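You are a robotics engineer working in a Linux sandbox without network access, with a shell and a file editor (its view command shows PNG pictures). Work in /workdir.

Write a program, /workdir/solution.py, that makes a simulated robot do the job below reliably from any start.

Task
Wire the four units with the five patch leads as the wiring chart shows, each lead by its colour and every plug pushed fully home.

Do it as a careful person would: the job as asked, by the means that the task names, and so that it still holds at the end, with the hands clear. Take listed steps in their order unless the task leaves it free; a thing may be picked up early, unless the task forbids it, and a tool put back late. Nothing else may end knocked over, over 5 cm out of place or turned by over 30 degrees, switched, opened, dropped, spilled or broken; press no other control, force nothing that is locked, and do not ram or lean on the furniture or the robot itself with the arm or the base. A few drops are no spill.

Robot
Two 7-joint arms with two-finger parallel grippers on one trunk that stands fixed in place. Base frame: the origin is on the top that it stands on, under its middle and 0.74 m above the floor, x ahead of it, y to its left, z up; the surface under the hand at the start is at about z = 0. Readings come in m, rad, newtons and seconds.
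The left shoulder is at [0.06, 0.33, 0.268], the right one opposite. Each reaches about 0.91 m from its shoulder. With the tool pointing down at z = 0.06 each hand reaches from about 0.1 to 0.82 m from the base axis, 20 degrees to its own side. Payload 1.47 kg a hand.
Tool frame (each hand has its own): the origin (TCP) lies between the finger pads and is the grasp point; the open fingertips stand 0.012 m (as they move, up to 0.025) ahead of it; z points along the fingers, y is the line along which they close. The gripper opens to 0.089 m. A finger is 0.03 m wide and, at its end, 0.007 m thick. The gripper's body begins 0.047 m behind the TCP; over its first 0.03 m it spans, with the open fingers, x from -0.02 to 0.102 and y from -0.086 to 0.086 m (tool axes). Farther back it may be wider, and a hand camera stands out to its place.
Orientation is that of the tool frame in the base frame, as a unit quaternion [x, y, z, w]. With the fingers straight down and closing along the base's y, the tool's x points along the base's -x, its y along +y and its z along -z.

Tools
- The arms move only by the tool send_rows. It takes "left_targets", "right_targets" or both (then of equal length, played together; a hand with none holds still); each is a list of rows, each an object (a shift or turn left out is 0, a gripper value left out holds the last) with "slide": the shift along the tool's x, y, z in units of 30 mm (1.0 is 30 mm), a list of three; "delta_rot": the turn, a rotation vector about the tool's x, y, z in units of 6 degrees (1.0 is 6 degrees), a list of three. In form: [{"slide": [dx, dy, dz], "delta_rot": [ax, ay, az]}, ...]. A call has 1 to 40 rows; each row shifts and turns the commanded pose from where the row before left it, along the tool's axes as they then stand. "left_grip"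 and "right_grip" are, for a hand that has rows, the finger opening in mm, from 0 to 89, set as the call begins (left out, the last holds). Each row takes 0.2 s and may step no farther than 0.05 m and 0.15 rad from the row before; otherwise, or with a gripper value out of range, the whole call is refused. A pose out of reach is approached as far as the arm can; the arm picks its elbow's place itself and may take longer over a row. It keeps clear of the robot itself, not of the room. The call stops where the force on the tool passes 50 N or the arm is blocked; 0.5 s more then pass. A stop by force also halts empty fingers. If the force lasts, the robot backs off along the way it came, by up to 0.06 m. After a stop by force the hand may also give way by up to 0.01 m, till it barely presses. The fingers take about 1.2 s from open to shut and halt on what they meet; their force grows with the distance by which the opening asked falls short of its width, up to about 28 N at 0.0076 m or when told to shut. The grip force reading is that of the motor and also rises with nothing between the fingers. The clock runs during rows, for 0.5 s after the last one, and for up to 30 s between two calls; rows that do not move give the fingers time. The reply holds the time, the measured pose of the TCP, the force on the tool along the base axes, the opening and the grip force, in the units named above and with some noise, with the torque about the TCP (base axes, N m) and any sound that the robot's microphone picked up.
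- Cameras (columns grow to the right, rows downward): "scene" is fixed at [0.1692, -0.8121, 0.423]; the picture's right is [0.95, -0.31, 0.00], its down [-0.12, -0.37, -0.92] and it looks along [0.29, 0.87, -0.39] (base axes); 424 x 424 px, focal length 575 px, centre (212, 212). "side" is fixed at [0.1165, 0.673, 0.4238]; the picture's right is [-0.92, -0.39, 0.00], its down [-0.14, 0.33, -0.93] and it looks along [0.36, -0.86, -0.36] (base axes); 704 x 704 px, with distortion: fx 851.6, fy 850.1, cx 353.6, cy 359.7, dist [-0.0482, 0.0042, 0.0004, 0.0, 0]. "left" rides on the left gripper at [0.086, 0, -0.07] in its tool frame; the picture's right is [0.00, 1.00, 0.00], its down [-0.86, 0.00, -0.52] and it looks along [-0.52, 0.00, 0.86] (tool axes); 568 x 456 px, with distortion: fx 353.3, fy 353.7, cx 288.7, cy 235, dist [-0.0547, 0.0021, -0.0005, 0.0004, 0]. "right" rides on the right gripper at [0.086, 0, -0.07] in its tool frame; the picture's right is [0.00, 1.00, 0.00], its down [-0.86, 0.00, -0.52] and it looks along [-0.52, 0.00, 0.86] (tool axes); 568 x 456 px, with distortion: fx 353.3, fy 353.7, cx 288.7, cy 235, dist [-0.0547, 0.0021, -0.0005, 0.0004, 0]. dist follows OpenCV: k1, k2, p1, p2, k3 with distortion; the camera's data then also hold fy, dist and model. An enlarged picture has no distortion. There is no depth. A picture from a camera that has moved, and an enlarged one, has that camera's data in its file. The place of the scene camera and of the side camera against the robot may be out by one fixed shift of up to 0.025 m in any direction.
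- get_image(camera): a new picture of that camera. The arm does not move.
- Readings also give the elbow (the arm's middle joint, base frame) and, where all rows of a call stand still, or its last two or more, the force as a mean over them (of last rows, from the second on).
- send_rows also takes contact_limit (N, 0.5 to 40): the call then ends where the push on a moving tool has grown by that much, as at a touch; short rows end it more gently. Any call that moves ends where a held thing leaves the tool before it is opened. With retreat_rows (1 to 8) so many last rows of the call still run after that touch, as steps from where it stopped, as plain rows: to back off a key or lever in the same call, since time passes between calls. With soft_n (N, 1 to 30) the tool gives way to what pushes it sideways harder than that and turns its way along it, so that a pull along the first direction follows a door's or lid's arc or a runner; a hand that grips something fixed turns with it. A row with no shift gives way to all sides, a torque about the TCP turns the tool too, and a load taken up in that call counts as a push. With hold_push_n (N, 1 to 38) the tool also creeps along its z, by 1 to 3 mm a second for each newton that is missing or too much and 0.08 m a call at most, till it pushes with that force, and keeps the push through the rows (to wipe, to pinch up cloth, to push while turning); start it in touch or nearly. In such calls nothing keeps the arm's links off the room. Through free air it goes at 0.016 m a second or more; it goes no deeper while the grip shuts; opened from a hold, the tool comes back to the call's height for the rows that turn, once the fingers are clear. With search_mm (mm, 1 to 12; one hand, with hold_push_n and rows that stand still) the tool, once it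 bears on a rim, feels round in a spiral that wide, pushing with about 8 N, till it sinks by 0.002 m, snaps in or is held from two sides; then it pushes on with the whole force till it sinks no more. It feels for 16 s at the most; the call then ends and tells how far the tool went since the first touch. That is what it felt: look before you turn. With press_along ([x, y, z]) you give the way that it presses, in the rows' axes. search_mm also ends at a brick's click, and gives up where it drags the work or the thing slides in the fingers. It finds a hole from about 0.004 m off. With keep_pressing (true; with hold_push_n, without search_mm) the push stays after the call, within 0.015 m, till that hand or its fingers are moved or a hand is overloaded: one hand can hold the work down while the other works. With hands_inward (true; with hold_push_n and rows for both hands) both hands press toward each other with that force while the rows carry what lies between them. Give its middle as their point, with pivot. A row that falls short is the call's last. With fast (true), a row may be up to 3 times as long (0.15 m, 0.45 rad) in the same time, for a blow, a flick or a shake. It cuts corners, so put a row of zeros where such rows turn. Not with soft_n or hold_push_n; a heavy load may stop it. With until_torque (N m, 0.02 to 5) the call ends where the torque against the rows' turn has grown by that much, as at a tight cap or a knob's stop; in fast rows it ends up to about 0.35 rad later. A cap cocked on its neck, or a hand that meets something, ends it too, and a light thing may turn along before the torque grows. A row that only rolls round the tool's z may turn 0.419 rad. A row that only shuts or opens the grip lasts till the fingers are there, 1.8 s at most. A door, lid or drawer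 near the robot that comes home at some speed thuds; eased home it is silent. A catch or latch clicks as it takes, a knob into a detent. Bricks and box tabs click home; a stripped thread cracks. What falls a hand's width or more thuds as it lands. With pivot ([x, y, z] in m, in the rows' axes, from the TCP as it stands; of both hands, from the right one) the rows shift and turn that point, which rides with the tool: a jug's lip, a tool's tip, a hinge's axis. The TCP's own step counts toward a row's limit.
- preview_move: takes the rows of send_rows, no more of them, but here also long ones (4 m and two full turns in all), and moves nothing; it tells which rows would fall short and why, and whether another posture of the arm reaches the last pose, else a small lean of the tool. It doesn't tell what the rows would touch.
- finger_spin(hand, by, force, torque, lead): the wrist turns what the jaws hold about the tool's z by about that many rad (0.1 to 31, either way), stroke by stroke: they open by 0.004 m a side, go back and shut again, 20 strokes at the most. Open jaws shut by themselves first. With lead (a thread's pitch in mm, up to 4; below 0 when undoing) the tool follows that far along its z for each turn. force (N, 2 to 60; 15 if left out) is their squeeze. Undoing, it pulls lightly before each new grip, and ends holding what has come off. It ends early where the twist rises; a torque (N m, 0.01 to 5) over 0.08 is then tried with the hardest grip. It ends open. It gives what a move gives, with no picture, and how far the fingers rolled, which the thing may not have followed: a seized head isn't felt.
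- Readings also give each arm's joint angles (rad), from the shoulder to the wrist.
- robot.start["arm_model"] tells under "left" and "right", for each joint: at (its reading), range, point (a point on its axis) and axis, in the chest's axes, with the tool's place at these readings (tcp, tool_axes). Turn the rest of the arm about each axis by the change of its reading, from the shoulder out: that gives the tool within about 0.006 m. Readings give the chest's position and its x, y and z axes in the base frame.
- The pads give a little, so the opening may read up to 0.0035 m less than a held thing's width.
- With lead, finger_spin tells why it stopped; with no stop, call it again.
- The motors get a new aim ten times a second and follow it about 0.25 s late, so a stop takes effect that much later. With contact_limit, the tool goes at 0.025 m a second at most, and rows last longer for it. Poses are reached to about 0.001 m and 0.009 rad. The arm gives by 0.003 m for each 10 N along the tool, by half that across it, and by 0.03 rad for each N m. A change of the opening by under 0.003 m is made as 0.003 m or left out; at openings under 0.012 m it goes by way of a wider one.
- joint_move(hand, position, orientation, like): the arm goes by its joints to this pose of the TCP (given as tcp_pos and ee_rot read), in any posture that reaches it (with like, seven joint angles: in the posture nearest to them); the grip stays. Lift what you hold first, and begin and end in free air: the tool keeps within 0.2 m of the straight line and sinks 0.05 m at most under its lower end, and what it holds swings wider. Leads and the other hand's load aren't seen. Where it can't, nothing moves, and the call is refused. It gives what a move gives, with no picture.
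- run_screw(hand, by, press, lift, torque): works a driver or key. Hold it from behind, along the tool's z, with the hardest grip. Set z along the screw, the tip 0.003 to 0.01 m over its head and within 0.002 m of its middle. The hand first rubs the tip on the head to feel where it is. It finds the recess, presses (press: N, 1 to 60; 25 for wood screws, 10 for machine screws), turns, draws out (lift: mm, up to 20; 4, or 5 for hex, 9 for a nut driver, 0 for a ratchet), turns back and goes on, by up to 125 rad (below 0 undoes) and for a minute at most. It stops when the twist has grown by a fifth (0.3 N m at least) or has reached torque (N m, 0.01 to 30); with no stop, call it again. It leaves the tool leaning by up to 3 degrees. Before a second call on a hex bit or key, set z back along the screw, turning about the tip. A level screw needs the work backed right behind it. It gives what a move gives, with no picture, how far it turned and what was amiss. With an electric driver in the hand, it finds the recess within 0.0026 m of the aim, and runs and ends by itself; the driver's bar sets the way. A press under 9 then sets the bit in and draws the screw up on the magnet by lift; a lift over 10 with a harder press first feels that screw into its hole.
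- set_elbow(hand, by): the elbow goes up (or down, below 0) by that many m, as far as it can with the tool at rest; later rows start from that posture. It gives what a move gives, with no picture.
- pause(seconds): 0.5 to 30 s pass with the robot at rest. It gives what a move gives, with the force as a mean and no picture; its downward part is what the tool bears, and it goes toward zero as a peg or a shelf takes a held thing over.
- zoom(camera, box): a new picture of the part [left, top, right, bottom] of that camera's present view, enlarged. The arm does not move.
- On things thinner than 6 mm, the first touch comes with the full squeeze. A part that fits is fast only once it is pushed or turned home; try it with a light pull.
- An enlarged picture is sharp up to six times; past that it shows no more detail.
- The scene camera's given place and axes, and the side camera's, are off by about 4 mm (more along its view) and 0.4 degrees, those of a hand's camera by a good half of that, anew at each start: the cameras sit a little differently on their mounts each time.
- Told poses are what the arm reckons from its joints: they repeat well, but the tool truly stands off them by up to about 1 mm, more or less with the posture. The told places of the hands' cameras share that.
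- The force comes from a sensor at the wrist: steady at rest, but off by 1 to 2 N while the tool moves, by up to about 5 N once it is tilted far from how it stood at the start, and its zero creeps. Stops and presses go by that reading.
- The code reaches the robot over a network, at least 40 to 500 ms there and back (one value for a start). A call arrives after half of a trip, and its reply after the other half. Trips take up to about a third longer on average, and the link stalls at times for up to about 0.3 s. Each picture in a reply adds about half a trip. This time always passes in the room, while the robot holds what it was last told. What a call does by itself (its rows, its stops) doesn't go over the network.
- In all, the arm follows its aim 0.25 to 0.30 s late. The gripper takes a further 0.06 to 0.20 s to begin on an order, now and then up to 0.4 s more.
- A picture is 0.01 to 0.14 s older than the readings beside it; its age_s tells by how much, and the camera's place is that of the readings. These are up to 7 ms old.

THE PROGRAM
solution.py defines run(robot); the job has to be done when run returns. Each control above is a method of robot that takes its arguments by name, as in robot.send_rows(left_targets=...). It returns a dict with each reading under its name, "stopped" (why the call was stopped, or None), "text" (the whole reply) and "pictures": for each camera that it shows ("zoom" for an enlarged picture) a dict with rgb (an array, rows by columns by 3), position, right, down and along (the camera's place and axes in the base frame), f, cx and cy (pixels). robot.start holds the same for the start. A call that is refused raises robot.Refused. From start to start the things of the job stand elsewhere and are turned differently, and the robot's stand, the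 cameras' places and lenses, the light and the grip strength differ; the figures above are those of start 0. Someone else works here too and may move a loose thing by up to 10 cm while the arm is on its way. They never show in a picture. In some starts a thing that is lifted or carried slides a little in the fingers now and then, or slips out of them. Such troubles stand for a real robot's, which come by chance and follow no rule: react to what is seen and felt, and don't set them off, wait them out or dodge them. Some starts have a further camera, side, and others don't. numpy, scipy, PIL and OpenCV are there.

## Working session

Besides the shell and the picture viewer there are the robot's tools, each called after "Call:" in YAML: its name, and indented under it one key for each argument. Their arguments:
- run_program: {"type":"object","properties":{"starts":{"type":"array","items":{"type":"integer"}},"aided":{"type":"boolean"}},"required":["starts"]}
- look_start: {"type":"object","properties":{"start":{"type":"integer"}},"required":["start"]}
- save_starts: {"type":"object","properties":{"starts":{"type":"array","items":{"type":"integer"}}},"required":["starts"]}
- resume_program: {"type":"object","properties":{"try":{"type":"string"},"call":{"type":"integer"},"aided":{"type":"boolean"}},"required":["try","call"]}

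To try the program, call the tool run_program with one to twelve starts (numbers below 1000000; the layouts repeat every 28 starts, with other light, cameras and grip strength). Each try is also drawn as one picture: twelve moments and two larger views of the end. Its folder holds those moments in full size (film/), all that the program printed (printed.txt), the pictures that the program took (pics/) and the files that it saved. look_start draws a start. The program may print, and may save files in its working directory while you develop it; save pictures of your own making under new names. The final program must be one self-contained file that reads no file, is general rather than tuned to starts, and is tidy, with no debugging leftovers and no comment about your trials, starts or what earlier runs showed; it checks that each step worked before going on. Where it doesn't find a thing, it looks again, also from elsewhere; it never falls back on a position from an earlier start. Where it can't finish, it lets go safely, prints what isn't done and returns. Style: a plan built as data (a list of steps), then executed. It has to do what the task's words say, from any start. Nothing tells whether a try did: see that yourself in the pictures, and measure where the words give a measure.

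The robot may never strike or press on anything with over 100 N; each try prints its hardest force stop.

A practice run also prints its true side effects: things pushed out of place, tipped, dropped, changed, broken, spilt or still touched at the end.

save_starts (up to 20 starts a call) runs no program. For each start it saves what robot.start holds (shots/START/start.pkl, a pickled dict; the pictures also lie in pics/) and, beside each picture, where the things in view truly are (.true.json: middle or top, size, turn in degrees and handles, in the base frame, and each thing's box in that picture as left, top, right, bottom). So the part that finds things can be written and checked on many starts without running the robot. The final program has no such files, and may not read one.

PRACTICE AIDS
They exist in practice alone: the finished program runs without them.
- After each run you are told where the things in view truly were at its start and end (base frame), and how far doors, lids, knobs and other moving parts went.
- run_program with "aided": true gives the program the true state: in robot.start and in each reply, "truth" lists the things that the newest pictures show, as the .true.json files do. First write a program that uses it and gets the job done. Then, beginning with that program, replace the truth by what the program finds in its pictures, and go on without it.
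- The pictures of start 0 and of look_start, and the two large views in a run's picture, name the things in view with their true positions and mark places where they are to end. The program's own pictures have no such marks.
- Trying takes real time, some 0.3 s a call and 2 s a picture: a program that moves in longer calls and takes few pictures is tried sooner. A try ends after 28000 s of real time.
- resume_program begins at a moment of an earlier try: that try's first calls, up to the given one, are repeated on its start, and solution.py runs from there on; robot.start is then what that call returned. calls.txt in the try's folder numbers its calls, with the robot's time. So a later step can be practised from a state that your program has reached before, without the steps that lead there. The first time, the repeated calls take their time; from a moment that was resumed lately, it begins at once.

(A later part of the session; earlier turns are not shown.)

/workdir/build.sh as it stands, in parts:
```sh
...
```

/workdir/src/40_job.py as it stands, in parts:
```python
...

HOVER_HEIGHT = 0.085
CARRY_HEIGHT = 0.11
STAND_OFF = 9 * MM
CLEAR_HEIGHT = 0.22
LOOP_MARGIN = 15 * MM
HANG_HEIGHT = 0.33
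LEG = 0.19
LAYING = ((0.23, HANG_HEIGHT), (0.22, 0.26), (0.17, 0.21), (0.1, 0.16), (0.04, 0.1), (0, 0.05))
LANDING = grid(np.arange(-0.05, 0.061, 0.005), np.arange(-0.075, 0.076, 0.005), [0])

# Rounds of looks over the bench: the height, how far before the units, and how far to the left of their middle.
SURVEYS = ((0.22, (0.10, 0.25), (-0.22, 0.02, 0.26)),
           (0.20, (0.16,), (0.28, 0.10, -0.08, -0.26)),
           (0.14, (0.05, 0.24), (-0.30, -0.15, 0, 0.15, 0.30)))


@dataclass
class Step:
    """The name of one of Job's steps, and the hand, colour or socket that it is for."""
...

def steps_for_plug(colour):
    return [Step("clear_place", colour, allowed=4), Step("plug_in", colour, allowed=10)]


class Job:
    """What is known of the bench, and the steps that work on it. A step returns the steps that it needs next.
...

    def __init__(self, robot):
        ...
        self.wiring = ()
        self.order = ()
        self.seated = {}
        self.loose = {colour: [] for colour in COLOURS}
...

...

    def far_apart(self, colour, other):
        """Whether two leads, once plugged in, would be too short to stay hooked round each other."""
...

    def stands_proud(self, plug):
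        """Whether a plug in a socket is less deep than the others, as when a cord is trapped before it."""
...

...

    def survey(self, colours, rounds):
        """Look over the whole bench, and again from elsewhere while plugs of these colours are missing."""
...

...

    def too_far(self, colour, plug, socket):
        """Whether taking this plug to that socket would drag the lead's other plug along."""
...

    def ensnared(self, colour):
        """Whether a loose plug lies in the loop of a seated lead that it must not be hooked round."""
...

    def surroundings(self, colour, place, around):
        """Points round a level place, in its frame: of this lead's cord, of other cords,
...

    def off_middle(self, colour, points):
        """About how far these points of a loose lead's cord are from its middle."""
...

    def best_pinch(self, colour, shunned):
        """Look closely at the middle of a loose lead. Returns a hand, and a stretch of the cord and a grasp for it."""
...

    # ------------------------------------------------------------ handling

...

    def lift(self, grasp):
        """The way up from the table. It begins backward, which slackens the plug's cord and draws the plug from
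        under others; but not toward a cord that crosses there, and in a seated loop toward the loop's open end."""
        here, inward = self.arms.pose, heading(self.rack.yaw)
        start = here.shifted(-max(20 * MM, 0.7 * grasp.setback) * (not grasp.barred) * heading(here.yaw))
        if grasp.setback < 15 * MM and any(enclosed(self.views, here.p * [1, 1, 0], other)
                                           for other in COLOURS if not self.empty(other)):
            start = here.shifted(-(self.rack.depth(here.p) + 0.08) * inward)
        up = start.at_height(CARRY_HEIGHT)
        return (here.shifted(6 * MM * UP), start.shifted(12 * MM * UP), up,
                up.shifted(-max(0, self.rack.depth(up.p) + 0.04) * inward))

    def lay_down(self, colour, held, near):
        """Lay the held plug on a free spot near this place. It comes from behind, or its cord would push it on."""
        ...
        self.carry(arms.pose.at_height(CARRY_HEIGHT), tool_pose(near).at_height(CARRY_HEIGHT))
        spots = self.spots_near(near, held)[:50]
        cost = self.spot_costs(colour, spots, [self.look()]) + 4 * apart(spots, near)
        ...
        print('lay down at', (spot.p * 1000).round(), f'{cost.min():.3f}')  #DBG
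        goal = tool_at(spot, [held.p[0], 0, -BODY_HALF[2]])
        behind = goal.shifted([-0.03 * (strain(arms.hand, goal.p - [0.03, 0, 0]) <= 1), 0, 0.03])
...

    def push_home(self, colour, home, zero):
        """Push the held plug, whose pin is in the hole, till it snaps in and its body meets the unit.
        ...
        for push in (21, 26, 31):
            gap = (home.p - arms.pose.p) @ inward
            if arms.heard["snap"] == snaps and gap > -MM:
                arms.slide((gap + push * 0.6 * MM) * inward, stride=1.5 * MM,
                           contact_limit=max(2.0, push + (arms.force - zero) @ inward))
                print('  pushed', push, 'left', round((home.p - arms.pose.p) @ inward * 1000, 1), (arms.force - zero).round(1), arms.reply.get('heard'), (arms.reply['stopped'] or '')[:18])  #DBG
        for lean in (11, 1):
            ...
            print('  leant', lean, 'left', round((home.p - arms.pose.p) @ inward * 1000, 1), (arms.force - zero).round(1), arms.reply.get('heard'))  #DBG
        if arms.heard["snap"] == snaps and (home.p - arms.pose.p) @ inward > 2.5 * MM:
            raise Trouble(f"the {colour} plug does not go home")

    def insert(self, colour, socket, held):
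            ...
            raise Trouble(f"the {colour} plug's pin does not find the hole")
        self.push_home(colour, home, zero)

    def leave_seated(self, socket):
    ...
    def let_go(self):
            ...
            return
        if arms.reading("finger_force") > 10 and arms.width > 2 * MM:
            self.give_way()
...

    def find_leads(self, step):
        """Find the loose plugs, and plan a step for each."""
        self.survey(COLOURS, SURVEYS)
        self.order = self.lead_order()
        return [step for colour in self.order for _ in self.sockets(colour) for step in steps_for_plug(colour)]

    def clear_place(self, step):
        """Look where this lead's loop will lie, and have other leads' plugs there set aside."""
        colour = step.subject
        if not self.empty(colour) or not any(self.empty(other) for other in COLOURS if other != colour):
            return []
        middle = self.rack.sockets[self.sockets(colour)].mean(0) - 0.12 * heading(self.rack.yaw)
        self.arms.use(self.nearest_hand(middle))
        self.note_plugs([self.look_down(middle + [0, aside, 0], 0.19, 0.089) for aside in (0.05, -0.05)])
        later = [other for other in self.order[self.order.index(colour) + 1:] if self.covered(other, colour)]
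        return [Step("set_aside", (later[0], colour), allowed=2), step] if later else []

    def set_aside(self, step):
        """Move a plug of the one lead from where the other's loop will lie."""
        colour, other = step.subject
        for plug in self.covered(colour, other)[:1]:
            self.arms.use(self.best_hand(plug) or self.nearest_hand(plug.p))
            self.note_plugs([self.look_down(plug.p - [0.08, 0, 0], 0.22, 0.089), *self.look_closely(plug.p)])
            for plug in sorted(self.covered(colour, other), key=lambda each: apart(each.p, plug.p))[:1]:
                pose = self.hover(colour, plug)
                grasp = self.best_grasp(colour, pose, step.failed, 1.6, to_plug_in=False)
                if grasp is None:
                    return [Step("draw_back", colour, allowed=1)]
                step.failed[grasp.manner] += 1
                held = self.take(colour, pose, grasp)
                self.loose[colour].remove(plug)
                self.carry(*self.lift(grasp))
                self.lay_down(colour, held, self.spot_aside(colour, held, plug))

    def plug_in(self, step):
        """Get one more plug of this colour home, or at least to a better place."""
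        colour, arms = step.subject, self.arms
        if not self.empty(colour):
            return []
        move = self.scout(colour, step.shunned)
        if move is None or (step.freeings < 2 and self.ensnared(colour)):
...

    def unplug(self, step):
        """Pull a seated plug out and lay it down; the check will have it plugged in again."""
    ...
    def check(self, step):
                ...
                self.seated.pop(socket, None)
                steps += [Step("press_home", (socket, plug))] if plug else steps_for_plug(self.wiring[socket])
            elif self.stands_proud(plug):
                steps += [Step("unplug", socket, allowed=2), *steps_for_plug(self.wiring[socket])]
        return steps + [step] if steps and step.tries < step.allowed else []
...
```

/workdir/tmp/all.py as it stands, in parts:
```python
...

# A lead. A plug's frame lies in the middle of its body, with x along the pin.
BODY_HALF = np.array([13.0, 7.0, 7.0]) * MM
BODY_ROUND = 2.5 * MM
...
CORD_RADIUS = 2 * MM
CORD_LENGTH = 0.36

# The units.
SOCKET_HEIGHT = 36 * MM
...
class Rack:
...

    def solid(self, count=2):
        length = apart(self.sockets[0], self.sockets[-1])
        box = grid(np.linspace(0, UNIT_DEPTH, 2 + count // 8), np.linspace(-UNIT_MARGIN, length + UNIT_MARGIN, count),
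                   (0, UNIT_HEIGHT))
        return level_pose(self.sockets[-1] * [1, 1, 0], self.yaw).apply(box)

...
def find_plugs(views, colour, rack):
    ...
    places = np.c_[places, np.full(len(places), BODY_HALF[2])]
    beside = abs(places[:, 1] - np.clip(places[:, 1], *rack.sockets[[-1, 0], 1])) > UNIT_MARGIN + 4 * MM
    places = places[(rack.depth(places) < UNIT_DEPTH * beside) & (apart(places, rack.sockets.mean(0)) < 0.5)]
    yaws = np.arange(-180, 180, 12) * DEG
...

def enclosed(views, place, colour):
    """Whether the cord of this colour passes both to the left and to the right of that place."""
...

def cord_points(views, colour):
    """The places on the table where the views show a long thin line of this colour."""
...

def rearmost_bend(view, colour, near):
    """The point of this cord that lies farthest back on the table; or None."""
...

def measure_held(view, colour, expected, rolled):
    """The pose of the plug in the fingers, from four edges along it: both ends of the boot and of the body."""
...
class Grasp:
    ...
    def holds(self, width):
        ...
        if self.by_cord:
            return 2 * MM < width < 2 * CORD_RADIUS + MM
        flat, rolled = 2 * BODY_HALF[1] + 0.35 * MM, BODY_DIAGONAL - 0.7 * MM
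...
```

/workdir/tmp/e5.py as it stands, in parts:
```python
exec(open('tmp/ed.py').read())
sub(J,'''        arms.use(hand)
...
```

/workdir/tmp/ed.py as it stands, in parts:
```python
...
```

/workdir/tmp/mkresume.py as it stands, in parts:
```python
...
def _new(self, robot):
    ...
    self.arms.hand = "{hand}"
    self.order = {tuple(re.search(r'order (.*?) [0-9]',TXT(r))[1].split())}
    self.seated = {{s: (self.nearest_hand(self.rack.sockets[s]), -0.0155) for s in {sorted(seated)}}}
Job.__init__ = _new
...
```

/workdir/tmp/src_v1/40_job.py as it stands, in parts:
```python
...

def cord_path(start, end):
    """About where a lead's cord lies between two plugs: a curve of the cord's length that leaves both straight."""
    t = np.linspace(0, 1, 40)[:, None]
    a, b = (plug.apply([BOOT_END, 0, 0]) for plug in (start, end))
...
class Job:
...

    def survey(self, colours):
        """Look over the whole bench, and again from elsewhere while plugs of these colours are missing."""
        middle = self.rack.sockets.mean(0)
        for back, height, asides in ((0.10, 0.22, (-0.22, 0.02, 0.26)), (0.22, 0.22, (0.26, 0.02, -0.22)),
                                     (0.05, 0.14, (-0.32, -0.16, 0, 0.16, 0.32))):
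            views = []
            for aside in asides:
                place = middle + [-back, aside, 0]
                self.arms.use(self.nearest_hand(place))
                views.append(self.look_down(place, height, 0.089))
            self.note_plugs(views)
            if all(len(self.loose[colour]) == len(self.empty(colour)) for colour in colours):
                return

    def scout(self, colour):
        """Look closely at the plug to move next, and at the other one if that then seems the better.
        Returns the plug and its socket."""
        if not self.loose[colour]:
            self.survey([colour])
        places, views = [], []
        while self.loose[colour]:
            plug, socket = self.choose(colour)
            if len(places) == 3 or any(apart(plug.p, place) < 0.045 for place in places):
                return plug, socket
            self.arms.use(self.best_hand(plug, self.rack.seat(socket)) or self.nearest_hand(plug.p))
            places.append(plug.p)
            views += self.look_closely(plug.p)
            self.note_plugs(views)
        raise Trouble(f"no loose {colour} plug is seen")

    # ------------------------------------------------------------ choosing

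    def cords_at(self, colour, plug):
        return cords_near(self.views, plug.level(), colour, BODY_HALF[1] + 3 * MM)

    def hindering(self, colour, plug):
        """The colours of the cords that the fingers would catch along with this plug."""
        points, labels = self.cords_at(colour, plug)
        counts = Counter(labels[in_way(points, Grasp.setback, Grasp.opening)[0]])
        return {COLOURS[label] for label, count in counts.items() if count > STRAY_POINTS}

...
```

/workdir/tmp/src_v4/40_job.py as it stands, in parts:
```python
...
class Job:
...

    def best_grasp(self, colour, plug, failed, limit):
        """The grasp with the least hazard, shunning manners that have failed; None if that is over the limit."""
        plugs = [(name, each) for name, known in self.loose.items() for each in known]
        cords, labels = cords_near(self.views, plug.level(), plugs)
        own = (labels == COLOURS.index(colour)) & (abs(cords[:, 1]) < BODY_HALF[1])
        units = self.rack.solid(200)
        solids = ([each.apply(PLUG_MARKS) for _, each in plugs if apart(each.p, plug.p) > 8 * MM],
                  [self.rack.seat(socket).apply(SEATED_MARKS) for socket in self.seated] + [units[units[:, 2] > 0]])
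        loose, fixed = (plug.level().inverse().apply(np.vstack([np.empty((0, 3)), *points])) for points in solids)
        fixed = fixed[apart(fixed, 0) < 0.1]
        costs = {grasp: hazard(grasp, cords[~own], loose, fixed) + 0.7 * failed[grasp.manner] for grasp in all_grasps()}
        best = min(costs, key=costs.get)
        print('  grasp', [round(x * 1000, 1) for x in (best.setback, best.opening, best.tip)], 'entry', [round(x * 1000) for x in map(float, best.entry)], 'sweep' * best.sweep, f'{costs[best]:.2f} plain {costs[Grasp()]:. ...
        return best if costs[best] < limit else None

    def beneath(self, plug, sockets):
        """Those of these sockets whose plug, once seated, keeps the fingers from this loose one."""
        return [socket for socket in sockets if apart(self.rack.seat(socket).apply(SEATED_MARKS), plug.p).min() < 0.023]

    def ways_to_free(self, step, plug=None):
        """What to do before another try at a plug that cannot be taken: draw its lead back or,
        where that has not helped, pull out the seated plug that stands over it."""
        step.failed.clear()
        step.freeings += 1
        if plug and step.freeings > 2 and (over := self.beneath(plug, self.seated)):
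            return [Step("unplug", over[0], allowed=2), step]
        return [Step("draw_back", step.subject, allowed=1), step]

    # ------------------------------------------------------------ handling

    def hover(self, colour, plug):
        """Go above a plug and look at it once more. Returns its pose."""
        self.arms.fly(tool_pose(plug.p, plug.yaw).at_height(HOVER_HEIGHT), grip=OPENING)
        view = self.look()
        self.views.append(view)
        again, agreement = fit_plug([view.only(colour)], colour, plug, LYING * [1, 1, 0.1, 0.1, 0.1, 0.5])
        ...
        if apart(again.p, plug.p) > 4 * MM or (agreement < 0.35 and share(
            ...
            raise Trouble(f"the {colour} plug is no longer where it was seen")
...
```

```bash
cd /workdir && sed -i 's/views=views\[:6\]/views=views[1:7]/' tmp/t50.py && python3 tmp/t50.py
```

```text
0  023_start84  r2 o2 y2 g0 b1  rg4 yo2
1  014_start1  r0 o0 y1 g2 b0  ro4 gb3
1  023_start85  r2 o0 y2 g2 b0  ro4 gb4
2  015_start2  r2 o0 y1 g0 b1  rg4 bg4
2  023_start86  r2 o0 y1 g0 b1  rg4 yr1 bg4
3  014_start3  r0 o0 y0 g0 b0  oy2 yo4 gr3 bg1
3  023_start87  r0 o0 y0 g0 b0  oy2 yo4 gr4 br1 bg1
4  019_start4  r2 o0 y1 g2 b1  
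4  021_start32  r2 o0 y1 g1 b1  
5  019_start5  r0 o0 y1 g1 b2  gr4
5  021_start33  r0 o0 y1 g1 b2  gr4
6  018_start6  r0 o3 y1 g1 b2  gr4
6  023_start90  r0 o3 y1 g1 b2  gr4
7  018_start7  r0 o0 y1 g2 b1  ro1 or4
7  019_start7  r0 o0 y1 g2 b1  ro1 or4
7  023_start91  r0 o0 y1 g2 b1  or4
8  021_start8  r2 o1 y1 g2 b1  
9  019_start9  r2 o0 y1 g0 b1  rg2
9  021_start37  r2 o1 y1 g0 b1  rg2
10  018_start10  r0 o2 y0 g2 b0  ry2 or1 oy4 yr4 yo1 gb1
10  019_start10  r0 o2 y0 g2 b0  ry2 or1 oy4 yr4 gb1
10  021_start38  r0 o2 y0 g2 b0  ry2 oy4 yr4 yo1 gb1
11  021_start11  r1 o0 y2 g0 b2  yo1 bg3
12  014_start12  r0 o2 y2 g0 b0  or4 gb4
12  023_start96  r0 o2 y2 g1 b0  or4 gb4
13  018_start13  r2 o0 y1 g1 b2  ro4 rg3
13  019_start13  r2 o0 y1 g1 b2  ro4 rg3
13  023_start97  r1 o0 y1 g1 b2  ro5 rg2
14  015_start14  r2 o1 y2 g2 b1  or1
14  023_start98  r2 o1 y2 g2 b1  or1
15  018_start15  r0 o0 y2 g1 b1  or4 go3
15  019_start15  r0 o0 y2 g1 b1  or4 go2
15  021_start43  r0 o0 y2 g1 b1  or4 go2
16  019_start16  r0 o0 y1 g2 b1  gr2
16  021_start44  r0 o0 y1 g2 b1  gr2
17  014_start17  r0 o1 y1 g2 b1  rg1 or2 gr1
17  023_start101  r0 o1 y1 g1 b1  or2
18  021_start18  r3 o0 y1 g1 b1  
19  019_start19  r0 o2 y1 g1 b2  gr4
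19  023_start103  r0 o2 y2 g1 b2  gr4
20  021_start20  r2 o0 y1 g0 b0  gb4 bg2
20  023_start104  r2 o0 y1 g0 b0  gb4 bg2
21  019_start21  r0 o2 y1 g2 b0  gr3
21  021_start49  r0 o2 y1 g2 b2  gr3
22  018_start22  r1 o0 y2 g0 b0  rg4 gb4
23  015_start23  r0 o0 y2 g2 b1  or4
24  018_start24  r1 o1 y1 g2 b1  
24  019_start24  r1 o1 y1 g2 b1  
25  018_start25  r1 o2 y1 g1 b2  
26  015_start26  r1 o1 y2 g0 b1  rg4
26  018_start26  r1 o1 y2 g0 b1  ro1 rg4
26  019_start26  r1 o1 y2 g0 b1  rg4
26  021_start54  r1 o3 y2 g0 b1  rg4
27  018_start27  r2 o0 y1 g2 b1  
```

```bash
cd /workdir && cp -r src tmp/src_v6b && cat > tmp/e6.py <<'E'
exec(open('tmp/ed.py').read())
import re
def cut(f,a,b,new=''):
    s=open(f).read(); assert s.count(a)==1,(f,a,s.count(a)); i=s.index(a); j=s.index(b,i) if b else len(s); open(f,'w').write(s[:i]+new+s[j:])

# ---- find / grasp: dead parts
cut(F,'def enclosed(','def cord_points(')
cut(F,'def rearmost_bend(','def measure_held(')
cut(G,'\n\ndef cord_path(',None)
sub(G,'return 2 * MM < width < 2 * CORD_RADIUS + MM','return 2.5 * MM < width < 2 * CORD_RADIUS + MM')
sub(F,'''    def solid(self, count=2):
        length = apart(self.sockets[0], self.sockets[-1])
        box = grid(np.linspace(0, UNIT_DEPTH, 2 + count // 8), np.linspace(-UNIT_MARGIN, length + UNIT_MARGIN, count),
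                   (0, UNIT_HEIGHT))
''','''    def beside(self, points):
        """How far these points lie to the left or right of the row of sockets."""
        return abs(points[..., 1] - np.clip(points[..., 1], *self.sockets[[-1, 0], 1]))

    def solid(self, count=2):
        length = apart(self.sockets[0], self.sockets[-1])
        box = grid(np.linspace(0, UNIT_DEPTH, 2 + count // 8), np.linspace(-UNIT_MARGIN, length + UNIT_MARGIN, count),
                   (0, UNIT_HEIGHT))
''')
sub(F,'''    beside = abs(places[:, 1] - np.clip(places[:, 1], *rack.sockets[[-1, 0], 1])) > UNIT_MARGIN + 4 * MM
''','''    beside = rack.beside(places) > UNIT_MARGIN + 4 * MM
''')
sub(V,'CORD_LENGTH = 0.36\n','CORD_LENGTH = 0.36\nLEG = 0.19\n')
sub(V,"# A lead. A plug's frame lies in the middle of its body, with x along the pin.\n",
 "# A lead. A plug's frame lies in the middle of its body, with x along the pin. Laid as a U, its legs are LEG long.\n")

# ---- job
cut(J,'HOVER_HEIGHT = 0.085','@dataclass\nclass Step','''HOVER_HEIGHT = 0.085
CARRY_HEIGHT = 0.11
CLEAR_HEIGHT = 0.22
HANG_HEIGHT = 0.33
STAND_OFF = 9 * MM

# Laying a lead that hangs by its middle: the hand's way, as the distance from where the bend is to lie and the
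# height; and the patch of table on which the plugs then come down.
LAYING = ((0.23, HANG_HEIGHT), (0.22, 0.26), (0.17, 0.21), (0.1, 0.16), (0.04, 0.1), (0, 0.05))
LANDING = grid(np.arange(-50, 51, 5), np.arange(-70, 71, 5), [0]) * MM

# Rounds of looks over the bench: the height, how far before the units, and how far to the left of their middle.
SURVEYS = ((0.22, (0.10, 0.25), (-0.22, 0.02, 0.26)),
           (0.20, (0.16,), (0.32, 0.14, -0.10, -0.30)))


''')
cut(J,'def steps_for_plug(colour)','class Job:','''def wire(colour):
    return Step("plug_in", colour, allowed=20)


''')
sub(J,'        self.order = ()\n','')
cut(J,'    def far_apart(','    def stands_proud(','''    def filled(self, colour):
        return [socket for socket in self.sockets(colour) if socket in self.seated]

    def missing(self, colour):
        return len(self.loose[colour]) < len(self.empty(colour))

''')
cut(J,'    def survey(self','    def too_far(','''    def survey(self, colours):
        """Look over the whole bench, and again from elsewhere if plugs of these colours are missing."""
        middle, views = self.rack.sockets.mean(0), []
        for height, backs, asides in SURVEYS:
            for aside, back in itertools.product(asides, backs):
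                place = middle + [-back, aside, 0]
                self.arms.use(self.nearest_hand(place))
                views.append(self.look_down(place, height, 0.089))
            self.note_plugs(views)
            if not any(map(self.missing, colours)):
                return

    def look_over(self, colour):
        """Look at a whole lead from two sides, and search the bench if a plug is not there."""
        ends = self.loose[colour] + [self.rack.seat(socket) for socket in self.filled(colour)]
        if ends:
            middle = np.mean([plug.apply([-LEG / 2, 0, 0]) for plug in ends], axis=0)
            self.arms.use(self.nearest_hand(middle))
            self.note_plugs([self.look_down(middle + [0, aside, 0], 0.22, 0.089) for aside in (0.04, -0.04)])
        if self.missing(colour):
            self.survey([colour])

    def over(self, upper, lower):
        return any(lies_over(view, upper, lower) for view in self.views)

    def scout(self, colour, shunned):
        """Look closely at the plug to move next, and at the other one if that then seems the better.
        Returns the plug and its socket."""
        places, views = [], []
        while self.loose[colour] and len(places) < 4:
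            plug, socket = self.choose(colour, shunned)
            if any(apart(plug.p, place) < 0.045 for place in places):
                return plug, socket
            self.arms.use(self.best_hand(plug, self.rack.seat(socket)) or self.nearest_hand(plug.p))
            places.append(plug.p)
            views += self.look_closely(plug.p)
            self.note_plugs(views)
        raise Trouble(f"the {colour} plug is no longer where it was seen")

    # ------------------------------------------------------------ choosing

    def loop_covers(self, colour, points):
        """Whether this lead, once it is plugged in, will come down on any of these points."""
        left, right = self.rack.sockets[self.sockets(colour), 1]
        aside = (points[:, 1] - (left + right) / 2) / ((left - right) / 2 + 0.012)
        back = self.rack.depth(points) / (LEG + 0.03 - 0.2 * (left - right))
        return (aside ** 4 + back ** 4 < 1).any()

    def lead_order(self):
        """The order in which the fewest leads lie under another when their turn comes, and least so the late ones."""
        pairs = list(itertools.permutations(COLOURS, 2))
        points = {colour: np.vstack([cord_points(self.views, colour), *(plug.p for plug in known)])
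                  for colour, known in self.loose.items()}
        now = {pair: self.over(*pair) for pair in pairs}
        then = {(upper, lower): self.loop_covers(upper, points[lower]) for upper, lower in pairs}

        def cost(order):
            covers = [sum(then[other, colour] for other in order[:k]) + sum(now[other, colour] for other in order[k + 1:])
                      for k, colour in enumerate(order)]
            return sum((4 + k) * (2 + count) for k, count in enumerate(covers) if count)

        order = min(itertools.permutations(COLOURS), key=cost)
        print('order', ' '.join(order), f'{cost(order):.1f}', 'over', [a[0] + b[0] for a, b in pairs if now[a, b]], 'loops', [a[0] + b[0] for a, b in pairs if then[a, b]])  #DBG
        return order

''')
cut(J,'    def ensnared(','    def surroundings(')
cut(J,'    def off_middle(','    # ------------------------------------------------------------ handling','''    def best_grasp(self, colour, plug, failed, limit):
        """The grasp with the least hazard, shunning manners that have failed; None if that is over the limit.
        A plug that has to be laid down again should not be taken back over a cord that crosses its own."""
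        own, others, loose, fixed = self.surroundings(colour, plug.level(), AROUND_PLUG)
        costs = {}
        for grasp in possible_grasps(plug, own, others):
            costs[grasp] = hazard(grasp, own, others, loose, fixed) + 0.7 * failed[grasp.manner]
            if not grasp.whole:
                costs[grasp] += 0.7 + 0.6 * grasp.barred
            if grasp.by_cord and strain(self.arms.hand, plug.apply([-grasp.setback, 0, 0]), plug.yaw) > 1:
                costs[grasp] = np.inf
        best = min(costs, key=costs.get)
        print('  grasp', [round(x * 1000, 1) for x in (best.setback, best.opening, best.tip)], 'entry', [round(x * 1000) for x in map(float, best.entry)], 'sweep' * best.sweep + 'barred' * int(best.barred) + ' notbare' * int(not best.bare) + f' cord {best.aside * 1000:.0f}' * int(best.by_cord), f'{costs[best]:.2f} plain {list(costs.values())[0]:.2f}')  #DBG
        return best if costs[best] < limit else None

    def off_middle(self, colour, point):
        """About how far this point of a loose lead's cord is from its middle."""
        ends = [plug.p for plug in self.loose[colour]] or [cord_points(self.views, colour).max(0) * [1, 0, 0] + point * [0, 1, 0]]
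        return abs(min(apart(point, end) for end in ends) - LEG)

    def best_pinch(self, colour, shunned):
        """Look closely at the middle of a loose lead. Returns the hand, the stretch of cord and the grasp to lift it."""
        points = [point for point in cord_points(self.views, colour)
                  if self.rack.depth(point) < 0 and self.best_hand(level_pose(point, 0))]
        if not points:
            raise Trouble(f"the {colour} cord is not seen")
        ends = [plug.p for plug in self.loose[colour]] or [max(points, key=self.rack.depth)]

        def off_middle(point):
            return abs(apart(ends, point).min() - LEG) + 0.1 * (apart(shunned, point) < 0.025).sum() if shunned else abs(apart(ends, point).min() - LEG)

        place = level_pose(min(points, key=off_middle) * [1, 1, 0], 0)
        self.arms.use(self.nearest_hand(place.p))
        self.note_plugs(self.look_closely(place.p))
        things = [place.apply(each) for each in self.surroundings(colour, place, AROUND_CORD)]
        costs = {}
        for stretch, opening in itertools.product(stretches(things[0]), (NARROW, SLIT)):
            if hand := self.best_hand(stretch):
                grasp = Grasp(0, opening, BODY_HALF[2] - stretch.p[2], by_cord=True)
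                costs[hand, stretch, grasp] = (hazard(grasp, *map(stretch.inverse().apply, things))
                                               + 6 * off_middle(stretch.p) + 20 * stretch.p[2]
                                               + 0.3 * strain(hand, stretch.p, stretch.yaw))
        best = min(costs, key=costs.get, default=None)
        if best is None or costs[best] > 3:
            shunned.append(place.p)
            raise Trouble(f"there is no free stretch of the {colour} cord")
        print('pinch', colour, best[0], (best[1].p * 1000).round(), f'{best[1].yaw / DEG:.0f} open {best[2].opening * 1000} off {off_middle(best[1].p) * 1000:.0f} cost {costs[best]:.2f}')  #DBG
        shunned.append(best[1].p)
        return best

    def clutter(self, colour, view, spots, patch):
        """What speaks against putting plugs of this colour on a patch round each of these spots:
        other things that the view shows there, and having put them there before."""
        taken = [label for label in range(PLAIN) if label != COLOURS.index(colour)]
        again = sum(apart(spots, place) < 0.025 for place in self.laid[colour])
        return share([view], spots[:, None] + patch, taken, unseen=0.1) + 0.1 * again

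    def best_landing(self, colour, view):
        """Where to lay the lead that hangs from the hand: the tool's pose at its bend, and the place and heading
        of its plugs. They should come to lie on the bare table near their sockets, and point toward them."""
        middle = self.rack.sockets[self.sockets(colour)].mean(0)
        spots = self.rack.bench()[::2]
        spots = spots[self.rack.depth(spots) < -0.1]
        costs = {}
        for yaw in np.arange(-90, 91, 15) * DEG:
            drawbacks = 10 * self.clutter(colour, view, spots, LANDING @ turn("z", yaw).T) + apart(spots, middle)
            for (spot, cost), across in itertools.product(zip(spots, drawbacks), (yaw + 90 * DEG, yaw - 90 * DEG)):
                bend = spot - LEG * heading(yaw)
                reached = max(strain(self.arms.hand, place, across) for place in (spot, bend)) < 0.95
                if reached and bend[0] > 0.12 and self.rack.beside(bend) < 0.05:
                    costs[tool_pose(bend, across), level_pose(spot, yaw)] = cost + 0.25 * abs(yaw)
        best = min(costs, key=costs.get)
        print('  landing', (best[1].p * 1000).round(), f'{best[1].yaw / DEG:.0f} tool {best[0].yaw / DEG:.0f} cost {costs[best]:.2f}')  #DBG
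        return best

    def best_spot(self, colour, view, near, held):
        """Where to lay the held plug: on the bare table near this place, and off the lead's other leg."""
        spots = [spot for spot in self.rack.bench() if strain(self.arms.hand, spot + [held.p[0], 0, 0]) <= 1]
        spots = np.array(sorted(spots, key=partial(apart, near))[:50])
        cost = 3 * self.clutter(colour, view, spots, BERTH) + 4 * apart(spots, near)
        for other, known in self.loose.items():
            for plug in known:
                cost += apart(spots, plug.p) < 0.045
                if other == colour:
                    leg = plug.apply(grid(np.arange(-0.14, 0, 0.01), [0], [0]))
                    cost += 0.3 * (apart(spots[:, None], leg).min(1) < 0.025) + (apart(spots, plug.p) > CORD_LENGTH)
        print('lay down at', (spots[cost.argmin()] * 1000).round(), f'{cost.min():.3f}')  #DBG
        return level_pose(spots[cost.argmin()], 0)

    def ways_to_free(self, step):
        """What to do about a lead that lies under another, or whose plug cannot be taken: lay it afresh,
        with both plugs out."""
        step.failed.clear()
        step.freeings += 1
        unplugging = [Step("unplug", socket, allowed=2) for socket in self.filled(step.subject)]
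        return [*unplugging, Step("lay_afresh", step.subject), step]

''')
cut(J,'    def off_middle(self, colour, point):','    def best_pinch(')
sub(J,'''            return abs(apart(ends, point).min() - LEG) + 0.1 * (apart(shunned, point) < 0.025).sum() if shunned else abs(apart(ends, point).min() - LEG)
''','''            return abs(apart(ends, point).min() - LEG) + 0.1 * sum(apart(each, point) < 0.025 for each in shunned)
''')
sub(J,'''LANDING = grid(np.arange(-50, 51, 5), np.arange(-70, 71, 5), [0]) * MM
''','''LANDING = grid(np.arange(-50, 51, 5), np.arange(-70, 71, 5), [0]) * MM
BERTH = grid(np.arange(-30, 31, 4), np.arange(-34, 35, 4), [0]) * MM
''')
sub(J,'# height; and the patch of table on which the plugs then come down.','# height; and the patch of table on which the plugs then come down. A single plug needs a smaller berth.')
cut(J,'    def lift(self','    def lay_down(','''    def lift(self, grasp):
        """The way up from the table. It begins backward, which slackens the plug's cord and draws the plug from
        under others; but not toward a cord that crosses there."""
        here = self.arms.pose
        start = here.shifted(-max(20 * MM, 0.7 * grasp.setback) * (not grasp.barred) * heading(here.yaw))
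        up = start.at_height(CARRY_HEIGHT)
        return (here.shifted(6 * MM * UP), start.shifted(12 * MM * UP), up,
                up.shifted(-max(0, self.rack.depth(up.p) + 0.04) * heading(self.rack.yaw)))

''')
cut(J,'        spots = self.spots_near(near, held)[:50]','        goal = tool_at(spot,','''        spot = self.best_spot(colour, self.look(), near, held)
''')
sub(J,'''                           contact_limit=max(2.0, push + (arms.force - zero) @ inward))
''','''                           contact_limit=max(2.0, push + (arms.force - zero) @ inward))
''')
sub(J,'''            gap = (home.p - arms.pose.p) @ inward
            if arms.heard["snap"] == snaps and gap > -MM:
                arms.slide''','''            gap = (home.p - arms.pose.p) @ inward
            if arms.heard["snap"] == snaps and gap > -MM:
                if push > 21:
                    self.ease(zero)
                arms.slide''')
sub(J,'''        if arms.heard["snap"] == snaps and (home.p - arms.pose.p) @ inward > 2.5 * MM:
            raise Trouble(f"the {colour} plug does not go home")
''','''        if arms.heard["snap"] == snaps and (must_snap or (home.p - arms.pose.p) @ inward > 2.5 * MM):
            raise Trouble(f"the {colour} plug does not go home")
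''')
sub(J,'def push_home(self, colour, home, zero):','def push_home(self, colour, home, zero, must_snap=False):')
sub(J,'        self.push_home(colour, home, zero)\n','        self.push_home(colour, home, zero, must_snap=True)\n')
sub(J,'arms.reading("finger_force") > 10 and arms.width > 2 * MM','arms.reading("finger_force") > 10 and arms.width > 0.6 * MM')
cut(J,'    def find_leads(','    def unplug(','''    def find_leads(self, step):
        """Find the leads, and plan a step for each."""
        self.survey(COLOURS)
        return [wire(colour) for colour in self.lead_order()]

    def plug_in(self, step):
        """Get one more plug of a lead home, or at least to a better place; the step stays till both are home.
        A lead that lies under another is freed first, or the two would end hooked round each other."""
        colour, arms = step.subject, self.arms
        if not self.empty(colour):
            return []
        self.look_over(colour)
        covered = self.missing(colour) or any(self.over(other, colour) for other in COLOURS if other != colour)
        print('  covered', [o for o in COLOURS if o != colour and self.over(o, colour)], 'missing' * self.missing(colour))  #DBG
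        if (covered and step.freeings < 2) or not self.loose[colour] or step.troubles >= 3:
            return self.ways_to_free(step)
        plug, socket = self.scout(colour, step.shunned)
        hand = self.best_hand(plug, self.rack.seat(socket)) or self.best_hand(plug)
        grasp = None
        if hand and self.rack.depth(plug.p) < 0.02:
            arms.use(hand)
            pose = self.hover(colour, plug)
            grasp = self.best_grasp(colour, pose, step.failed, 1.5 + 0.5 * step.freeings)
        if grasp is None:
            step.shunned.append(plug.p)
            return self.ways_to_free(step)
        step.failed[grasp.manner] += 1
        held = self.take(colour, pose, grasp)
        resting_place = self.resting_place(colour, plug, socket, grasp)
        self.loose[colour].remove(plug)
        self.carry(*self.lift(grasp))
        step.failed.clear()
        if resting_place is not None:
            self.lay_down(colour, held, resting_place)
            return [step]
        ready = self.before_socket(socket, held)
        self.carry(ready.at_height(CARRY_HEIGHT), ready)
        try:
            self.insert(colour, socket, held)
        except Trouble:
            self.withdraw(colour, socket, held)
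            raise
        self.leave_seated(socket)
        return [step]

    def lay_afresh(self, step):
        """Lift a loose lead by the middle of its cord till it hangs free, and lay it on top of the others."""
        colour, arms = step.subject, self.arms
        if self.filled(colour):
            return
        self.look_over(colour)
        hand, stretch, grasp = self.best_pinch(colour, step.shunned)
        arms.use(hand)
        self.pinch(colour, stretch, grasp)
        self.loose[colour].clear()
        x, y, _ = self.rack.sockets[self.sockets(colour)].mean(0)
        self.carry(arms.pose.at_height(HANG_HEIGHT))
        self.carry(tool_pose([x - 0.2, np.clip(y, -0.12, 0.12), HANG_HEIGHT], tilt=-15 * DEG))
        bend, plugs = self.best_landing(colour, self.look())
        self.carry(*(bend.shifted(ahead * heading(plugs.yaw)).at_height(z) for ahead, z in LAYING))
        arms.move(bend.at_height(SHUT_TIP + 7 * MM), stride=5 * MM, contact_limit=3)
        arms.grip(OPENING)
        self.let_go()
        self.laid[colour].append(plugs.p)
        self.note_plugs([self.look_down(plugs.apply([-LEG / 2, 0, 0]), 0.22, 0.089)])

''')
sub(J,'''else steps_for_plug(self.wiring[socket])''','''else [wire(self.wiring[socket])]''')
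sub(J,'''steps += [Step("press_home", (socket, plug))] if plug else [wire(self.wiring[socket])]''','''steps.append(Step("press_home", (socket, plug)) if plug else wire(self.wiring[socket]))''')
sub(J,'''*steps_for_plug(self.wiring[socket])]''','''wire(self.wiring[socket])]''')
sub(M,"step.subject if isinstance(step.subject, str) or step.action == 'set_aside' else ''","step.subject if isinstance(step.subject, (str, int)) else ''")
sub('tmp/mkresume.py','''    self.order = {tuple(re.search(r'order (.*?) [0-9]',TXT(r))[1].split())}\n''','')
E
python3 tmp/e6.py && ./build.sh dev && sed -n '/def pinch/,/def take_seated/p' src/40_job.py && cat tmp/replay.py
```

```text
1689 solution.py
    def pinch(self, colour, stretch, grasp):
        """Set the fingertips on the table on either side of a cord, and close them on it."""
        arms, goal = self.arms, tool_pose(stretch.p, stretch.yaw)
        arms.fly(goal.at_height(SHUT_TIP + 0.03), grip=grasp.opening)
        if not arms.move(goal.at_height(SHUT_TIP + 5 * MM), stride=5 * MM, contact_limit=4):
            arms.move(goal.at_height(SHUT_TIP - 4 * MM), stride=MM, contact_limit=2)
        print('  touch', (arms.pose.p * 1000).round(1), arms.force)  #DBG
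        if arms.pose.p[2] > SHUT_TIP + 1.5 * MM:
            raise Trouble(f"the fingers meet something at the {colour} cord")
        width = self.gripped = arms.grip(0)
        print('  shut', round(arms.width * 1000, 1), arms.force)  #DBG
        if not grasp.holds(width):
            arms.grip(OPENING)
            raise Trouble(f"the fingers shut to {width / MM:.1f} mm at the {colour} cord")

    def take_seated(self, socket, plug):
"""replay.py RUNDIR... : run the current src against recorded replies (smoke test)"""
import sys,glob,pickle,time,io,contextlib
exec(compile(''.join(open(f).read() for f in sorted(glob.glob('/workdir/src/*.py'))),'solution.py','exec'))
np.set_printoptions(precision=3,suppress=True,linewidth=200,legacy='1.25')
class End(BaseException): pass
class Replay:
    class Refused(Exception): pass
    def __init__(s,L): s.L=L; s.i=0; s.start=L[0][2]
    def __getattr__(s,name):
        def f(**a):
            s.i+=1
            if s.i>=len(s.L) or s.L[s.i][0]!=name: raise End()
            n,_,rep=s.L[s.i]
            if isinstance(rep,str): raise s.Refused(rep)
            rep=dict(rep)
            if rep.get('pictures'): rep['pictures']={k:dict(v,rgb=cv2.imdecode(v['rgb'],1)) for k,v in rep['pictures'].items()}
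            return rep
        return f
for r in sys.argv[1:]:
    R=Replay(pickle.load(open(r+'/rec.pkl','rb'))); out=io.StringIO()
    with contextlib.redirect_stdout(out):
        try: run(R)
        except End: pass
    open('/workdir/tmp/replay.txt','w').write(out.getvalue())
    print(r,R.i,len(R.L),'|',out.getvalue().split('\n')[-2][:150],flush=True)
```

```bash
cd /workdir && cat > tmp/e7.py <<'E'
exec(open('tmp/ed.py').read())
sub(J,'arms.fly(goal.at_height(SHUT_TIP + 0.03), grip=grasp.opening)','arms.fly(goal.at_height(HOVER_HEIGHT), grip=grasp.opening)')
sub(J,'''                costs[hand, stretch, grasp] = (hazard(grasp, *map(stretch.inverse().apply, things))
                                               + 6 * off_middle(stretch.p) + 20 * stretch.p[2]
                                               + 0.3 * strain(hand, stretch.p, stretch.yaw))
''','''                awkward = 0.3 * strain(hand, stretch.p, stretch.yaw) + 0.05 * abs(wrap(stretch.yaw - SIDE[hand]))
                costs[hand, stretch, grasp] = (hazard(grasp, *map(stretch.inverse().apply, things))
                                               + 6 * off_middle(stretch.p) + 20 * stretch.p[2] + awkward)
''')
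E
python3 tmp/e7.py && ./build.sh dev && python3 tmp/replay.py runs/023_start91 && tail -12 tmp/replay.txt | cut -c1-200
cat > tmp/t51.py <<'E'
import sys; sys.argv=['x']; __name__='m'
exec(open('/workdir/tmp/ortho.py').read())
D=latest()
for k in sorted(D):
    r=D[k]; T=TXT(r)
    views,o=survey_views(r); views=views[1:7]
    m=re.search(r'rack \[(.*?)\] \[(.*?)\]',T); xs=np.array(m[1].split(),float)*MM; ys=np.array(m[2].split(),float)*MM
    rack=Rack(np.c_[np.interp(-ys,-ys[[0,-1]],xs),ys,np.full(10,0.036)],0.0)
    for v in views: v.hide(rack.solid())
    line=re.search(r'loose (.*)',T)[1]; P={}
    for c in COLOURS:
        m=re.search(r'\b'+c[0]+r'((\(.*?\))+)',line)
        P[c]=[level_pose(np.array(t.split()[:3],float)*MM,float(t.split()[3])*DEG) for t in re.findall(r'\((.*?)\)',m[1])] if m else []
    j=Job.__new__(Job); j.rack=rack; j.views=views; j.loose=P; j.seated={}; j.wiring=("orange", "orange", "green", "yellow", "green", "blue", "red", "yellow", "blue", "red")
    print(k,end=' '); j.lead_order()
E
python3 tmp/t51.py | tr -d "',"
```

```text
1689 solution.py
runs/023_start91 41 416 | == plug_in yellow 1 54.4
== calibrate right 1 0.0
== calibrate left 1 10.2
== find_units  1 22.2
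mounts {'right': array([-1.2, -0.8, -0. ]), 'left': array([-1.3,  0.9,  0.9])}
rack [460.9 460.1] [ 177.4  107.3   63.2   19.3  -44.8  -88.8 -132.9 -196.6 -240.5 -284.3]
== read_chart  1 35.5
== find_leads  1 37.8
loose r(305 7 6 -31)(338 64 6 -32) o(403 49 6 -10)(415 114 7 -11) y(413 232 5 -14)(396 168 6 -15) g(326 -202 6 -7)(334 -137 5 -9) b(354 -338 6 -11)(365 -272 6 -10)
order yellow orange blue red green 40.0 over ['or'] loops ['rg', 'rb', 'oy', 'yg', 'gr', 'go', 'bg']
== plug_in yellow 1 54.4
0 order red yellow orange green blue 52.0 over [rg yo] loops [rg rb oy yr yg gr go br bg]
1 order green blue red yellow orange 42.0 over [ro gb] loops [rg rb oy yr yg yb gr go bg]
2 order orange green blue red yellow 48.0 over [rg yr bg] loops [rg rb yr yg go br bg]
3 order red yellow orange green blue 66.0 over [oy yo gr br bg] loops [rg oy yr yg gr go br bg]
4 order orange green blue red yellow 52.0 over [] loops [rg rb oy yr yo yg gr go br bg]
5 order green red blue yellow orange 42.0 over [gr] loops [rb oy yr yg go br bg]
6 order orange green red blue yellow 21.0 over [gr] loops [rg rb yr yg go br bg]
7 order yellow orange blue red green 40.0 over [or] loops [rg rb oy yg gr go bg]
8 order orange green blue red yellow 21.0 over [] loops [rg rb yr yo yg gr go bg]
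9 order red orange green yellow blue 45.0 over [rg] loops [rb oy yr yo yg gr go br bg]
10 order orange green blue red yellow 72.0 over [ry oy yr yo gb] loops [rg rb oy yr yg yb gr go gy bg]
11 order blue red green yellow orange 56.0 over [yo bg] loops [rg rb oy yr yo yg yb gr go bg]
12 order orange green blue red yellow 45.0 over [or gb] loops [rg rb oy yr yg gr go bg]
13 order red blue orange yellow green 36.0 over [ro rg] loops [rb oy yr yo gr go br]
14 order orange green blue red yellow 21.0 over [or] loops [rg rb yr yg gr go bg]
15 order orange blue red yellow green 12.0 over [or go] loops [rb yr yo gr go bo]
16 order orange green red yellow blue 18.0 over [gr] loops [rg yr yg gr go br bg]
17 order orange red green yellow blue 18.0 over [or] loops [rg yr yo yg gr go br bg]
18 order red blue yellow orange green 15.0 over [] loops [rb oy yr go br]
19 order orange green red yellow blue 45.0 over [gr] loops [rg rb oy yr yo yg go br bg]
20 order orange green blue red yellow 67.0 over [gb bg] loops [rg rb oy yr yo yg gr go br bg]
21 order green blue red yellow orange 48.0 over [gr] loops [rb oy yr yg gr go br bg]
22 order red orange green yellow blue 63.0 over [rg gb] loops [rg rb oy yr yo yg gr go br bg]
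23 order orange red green yellow blue 18.0 over [or] loops [rg yr yg gr go br bg]
24 order orange green blue red yellow 45.0 over [] loops [rg rb oy yr yo yg gr go bg]
25 order orange green blue red yellow 28.0 over [] loops [rg rb yr yo yg gr go br bg]
26 order orange blue red green yellow 52.0 over [rg] loops [rg rb oy yr yo yg gr go bg]
27 order orange green blue red yellow 21.0 over [] loops [rg rb yr yg gr go bg]
```

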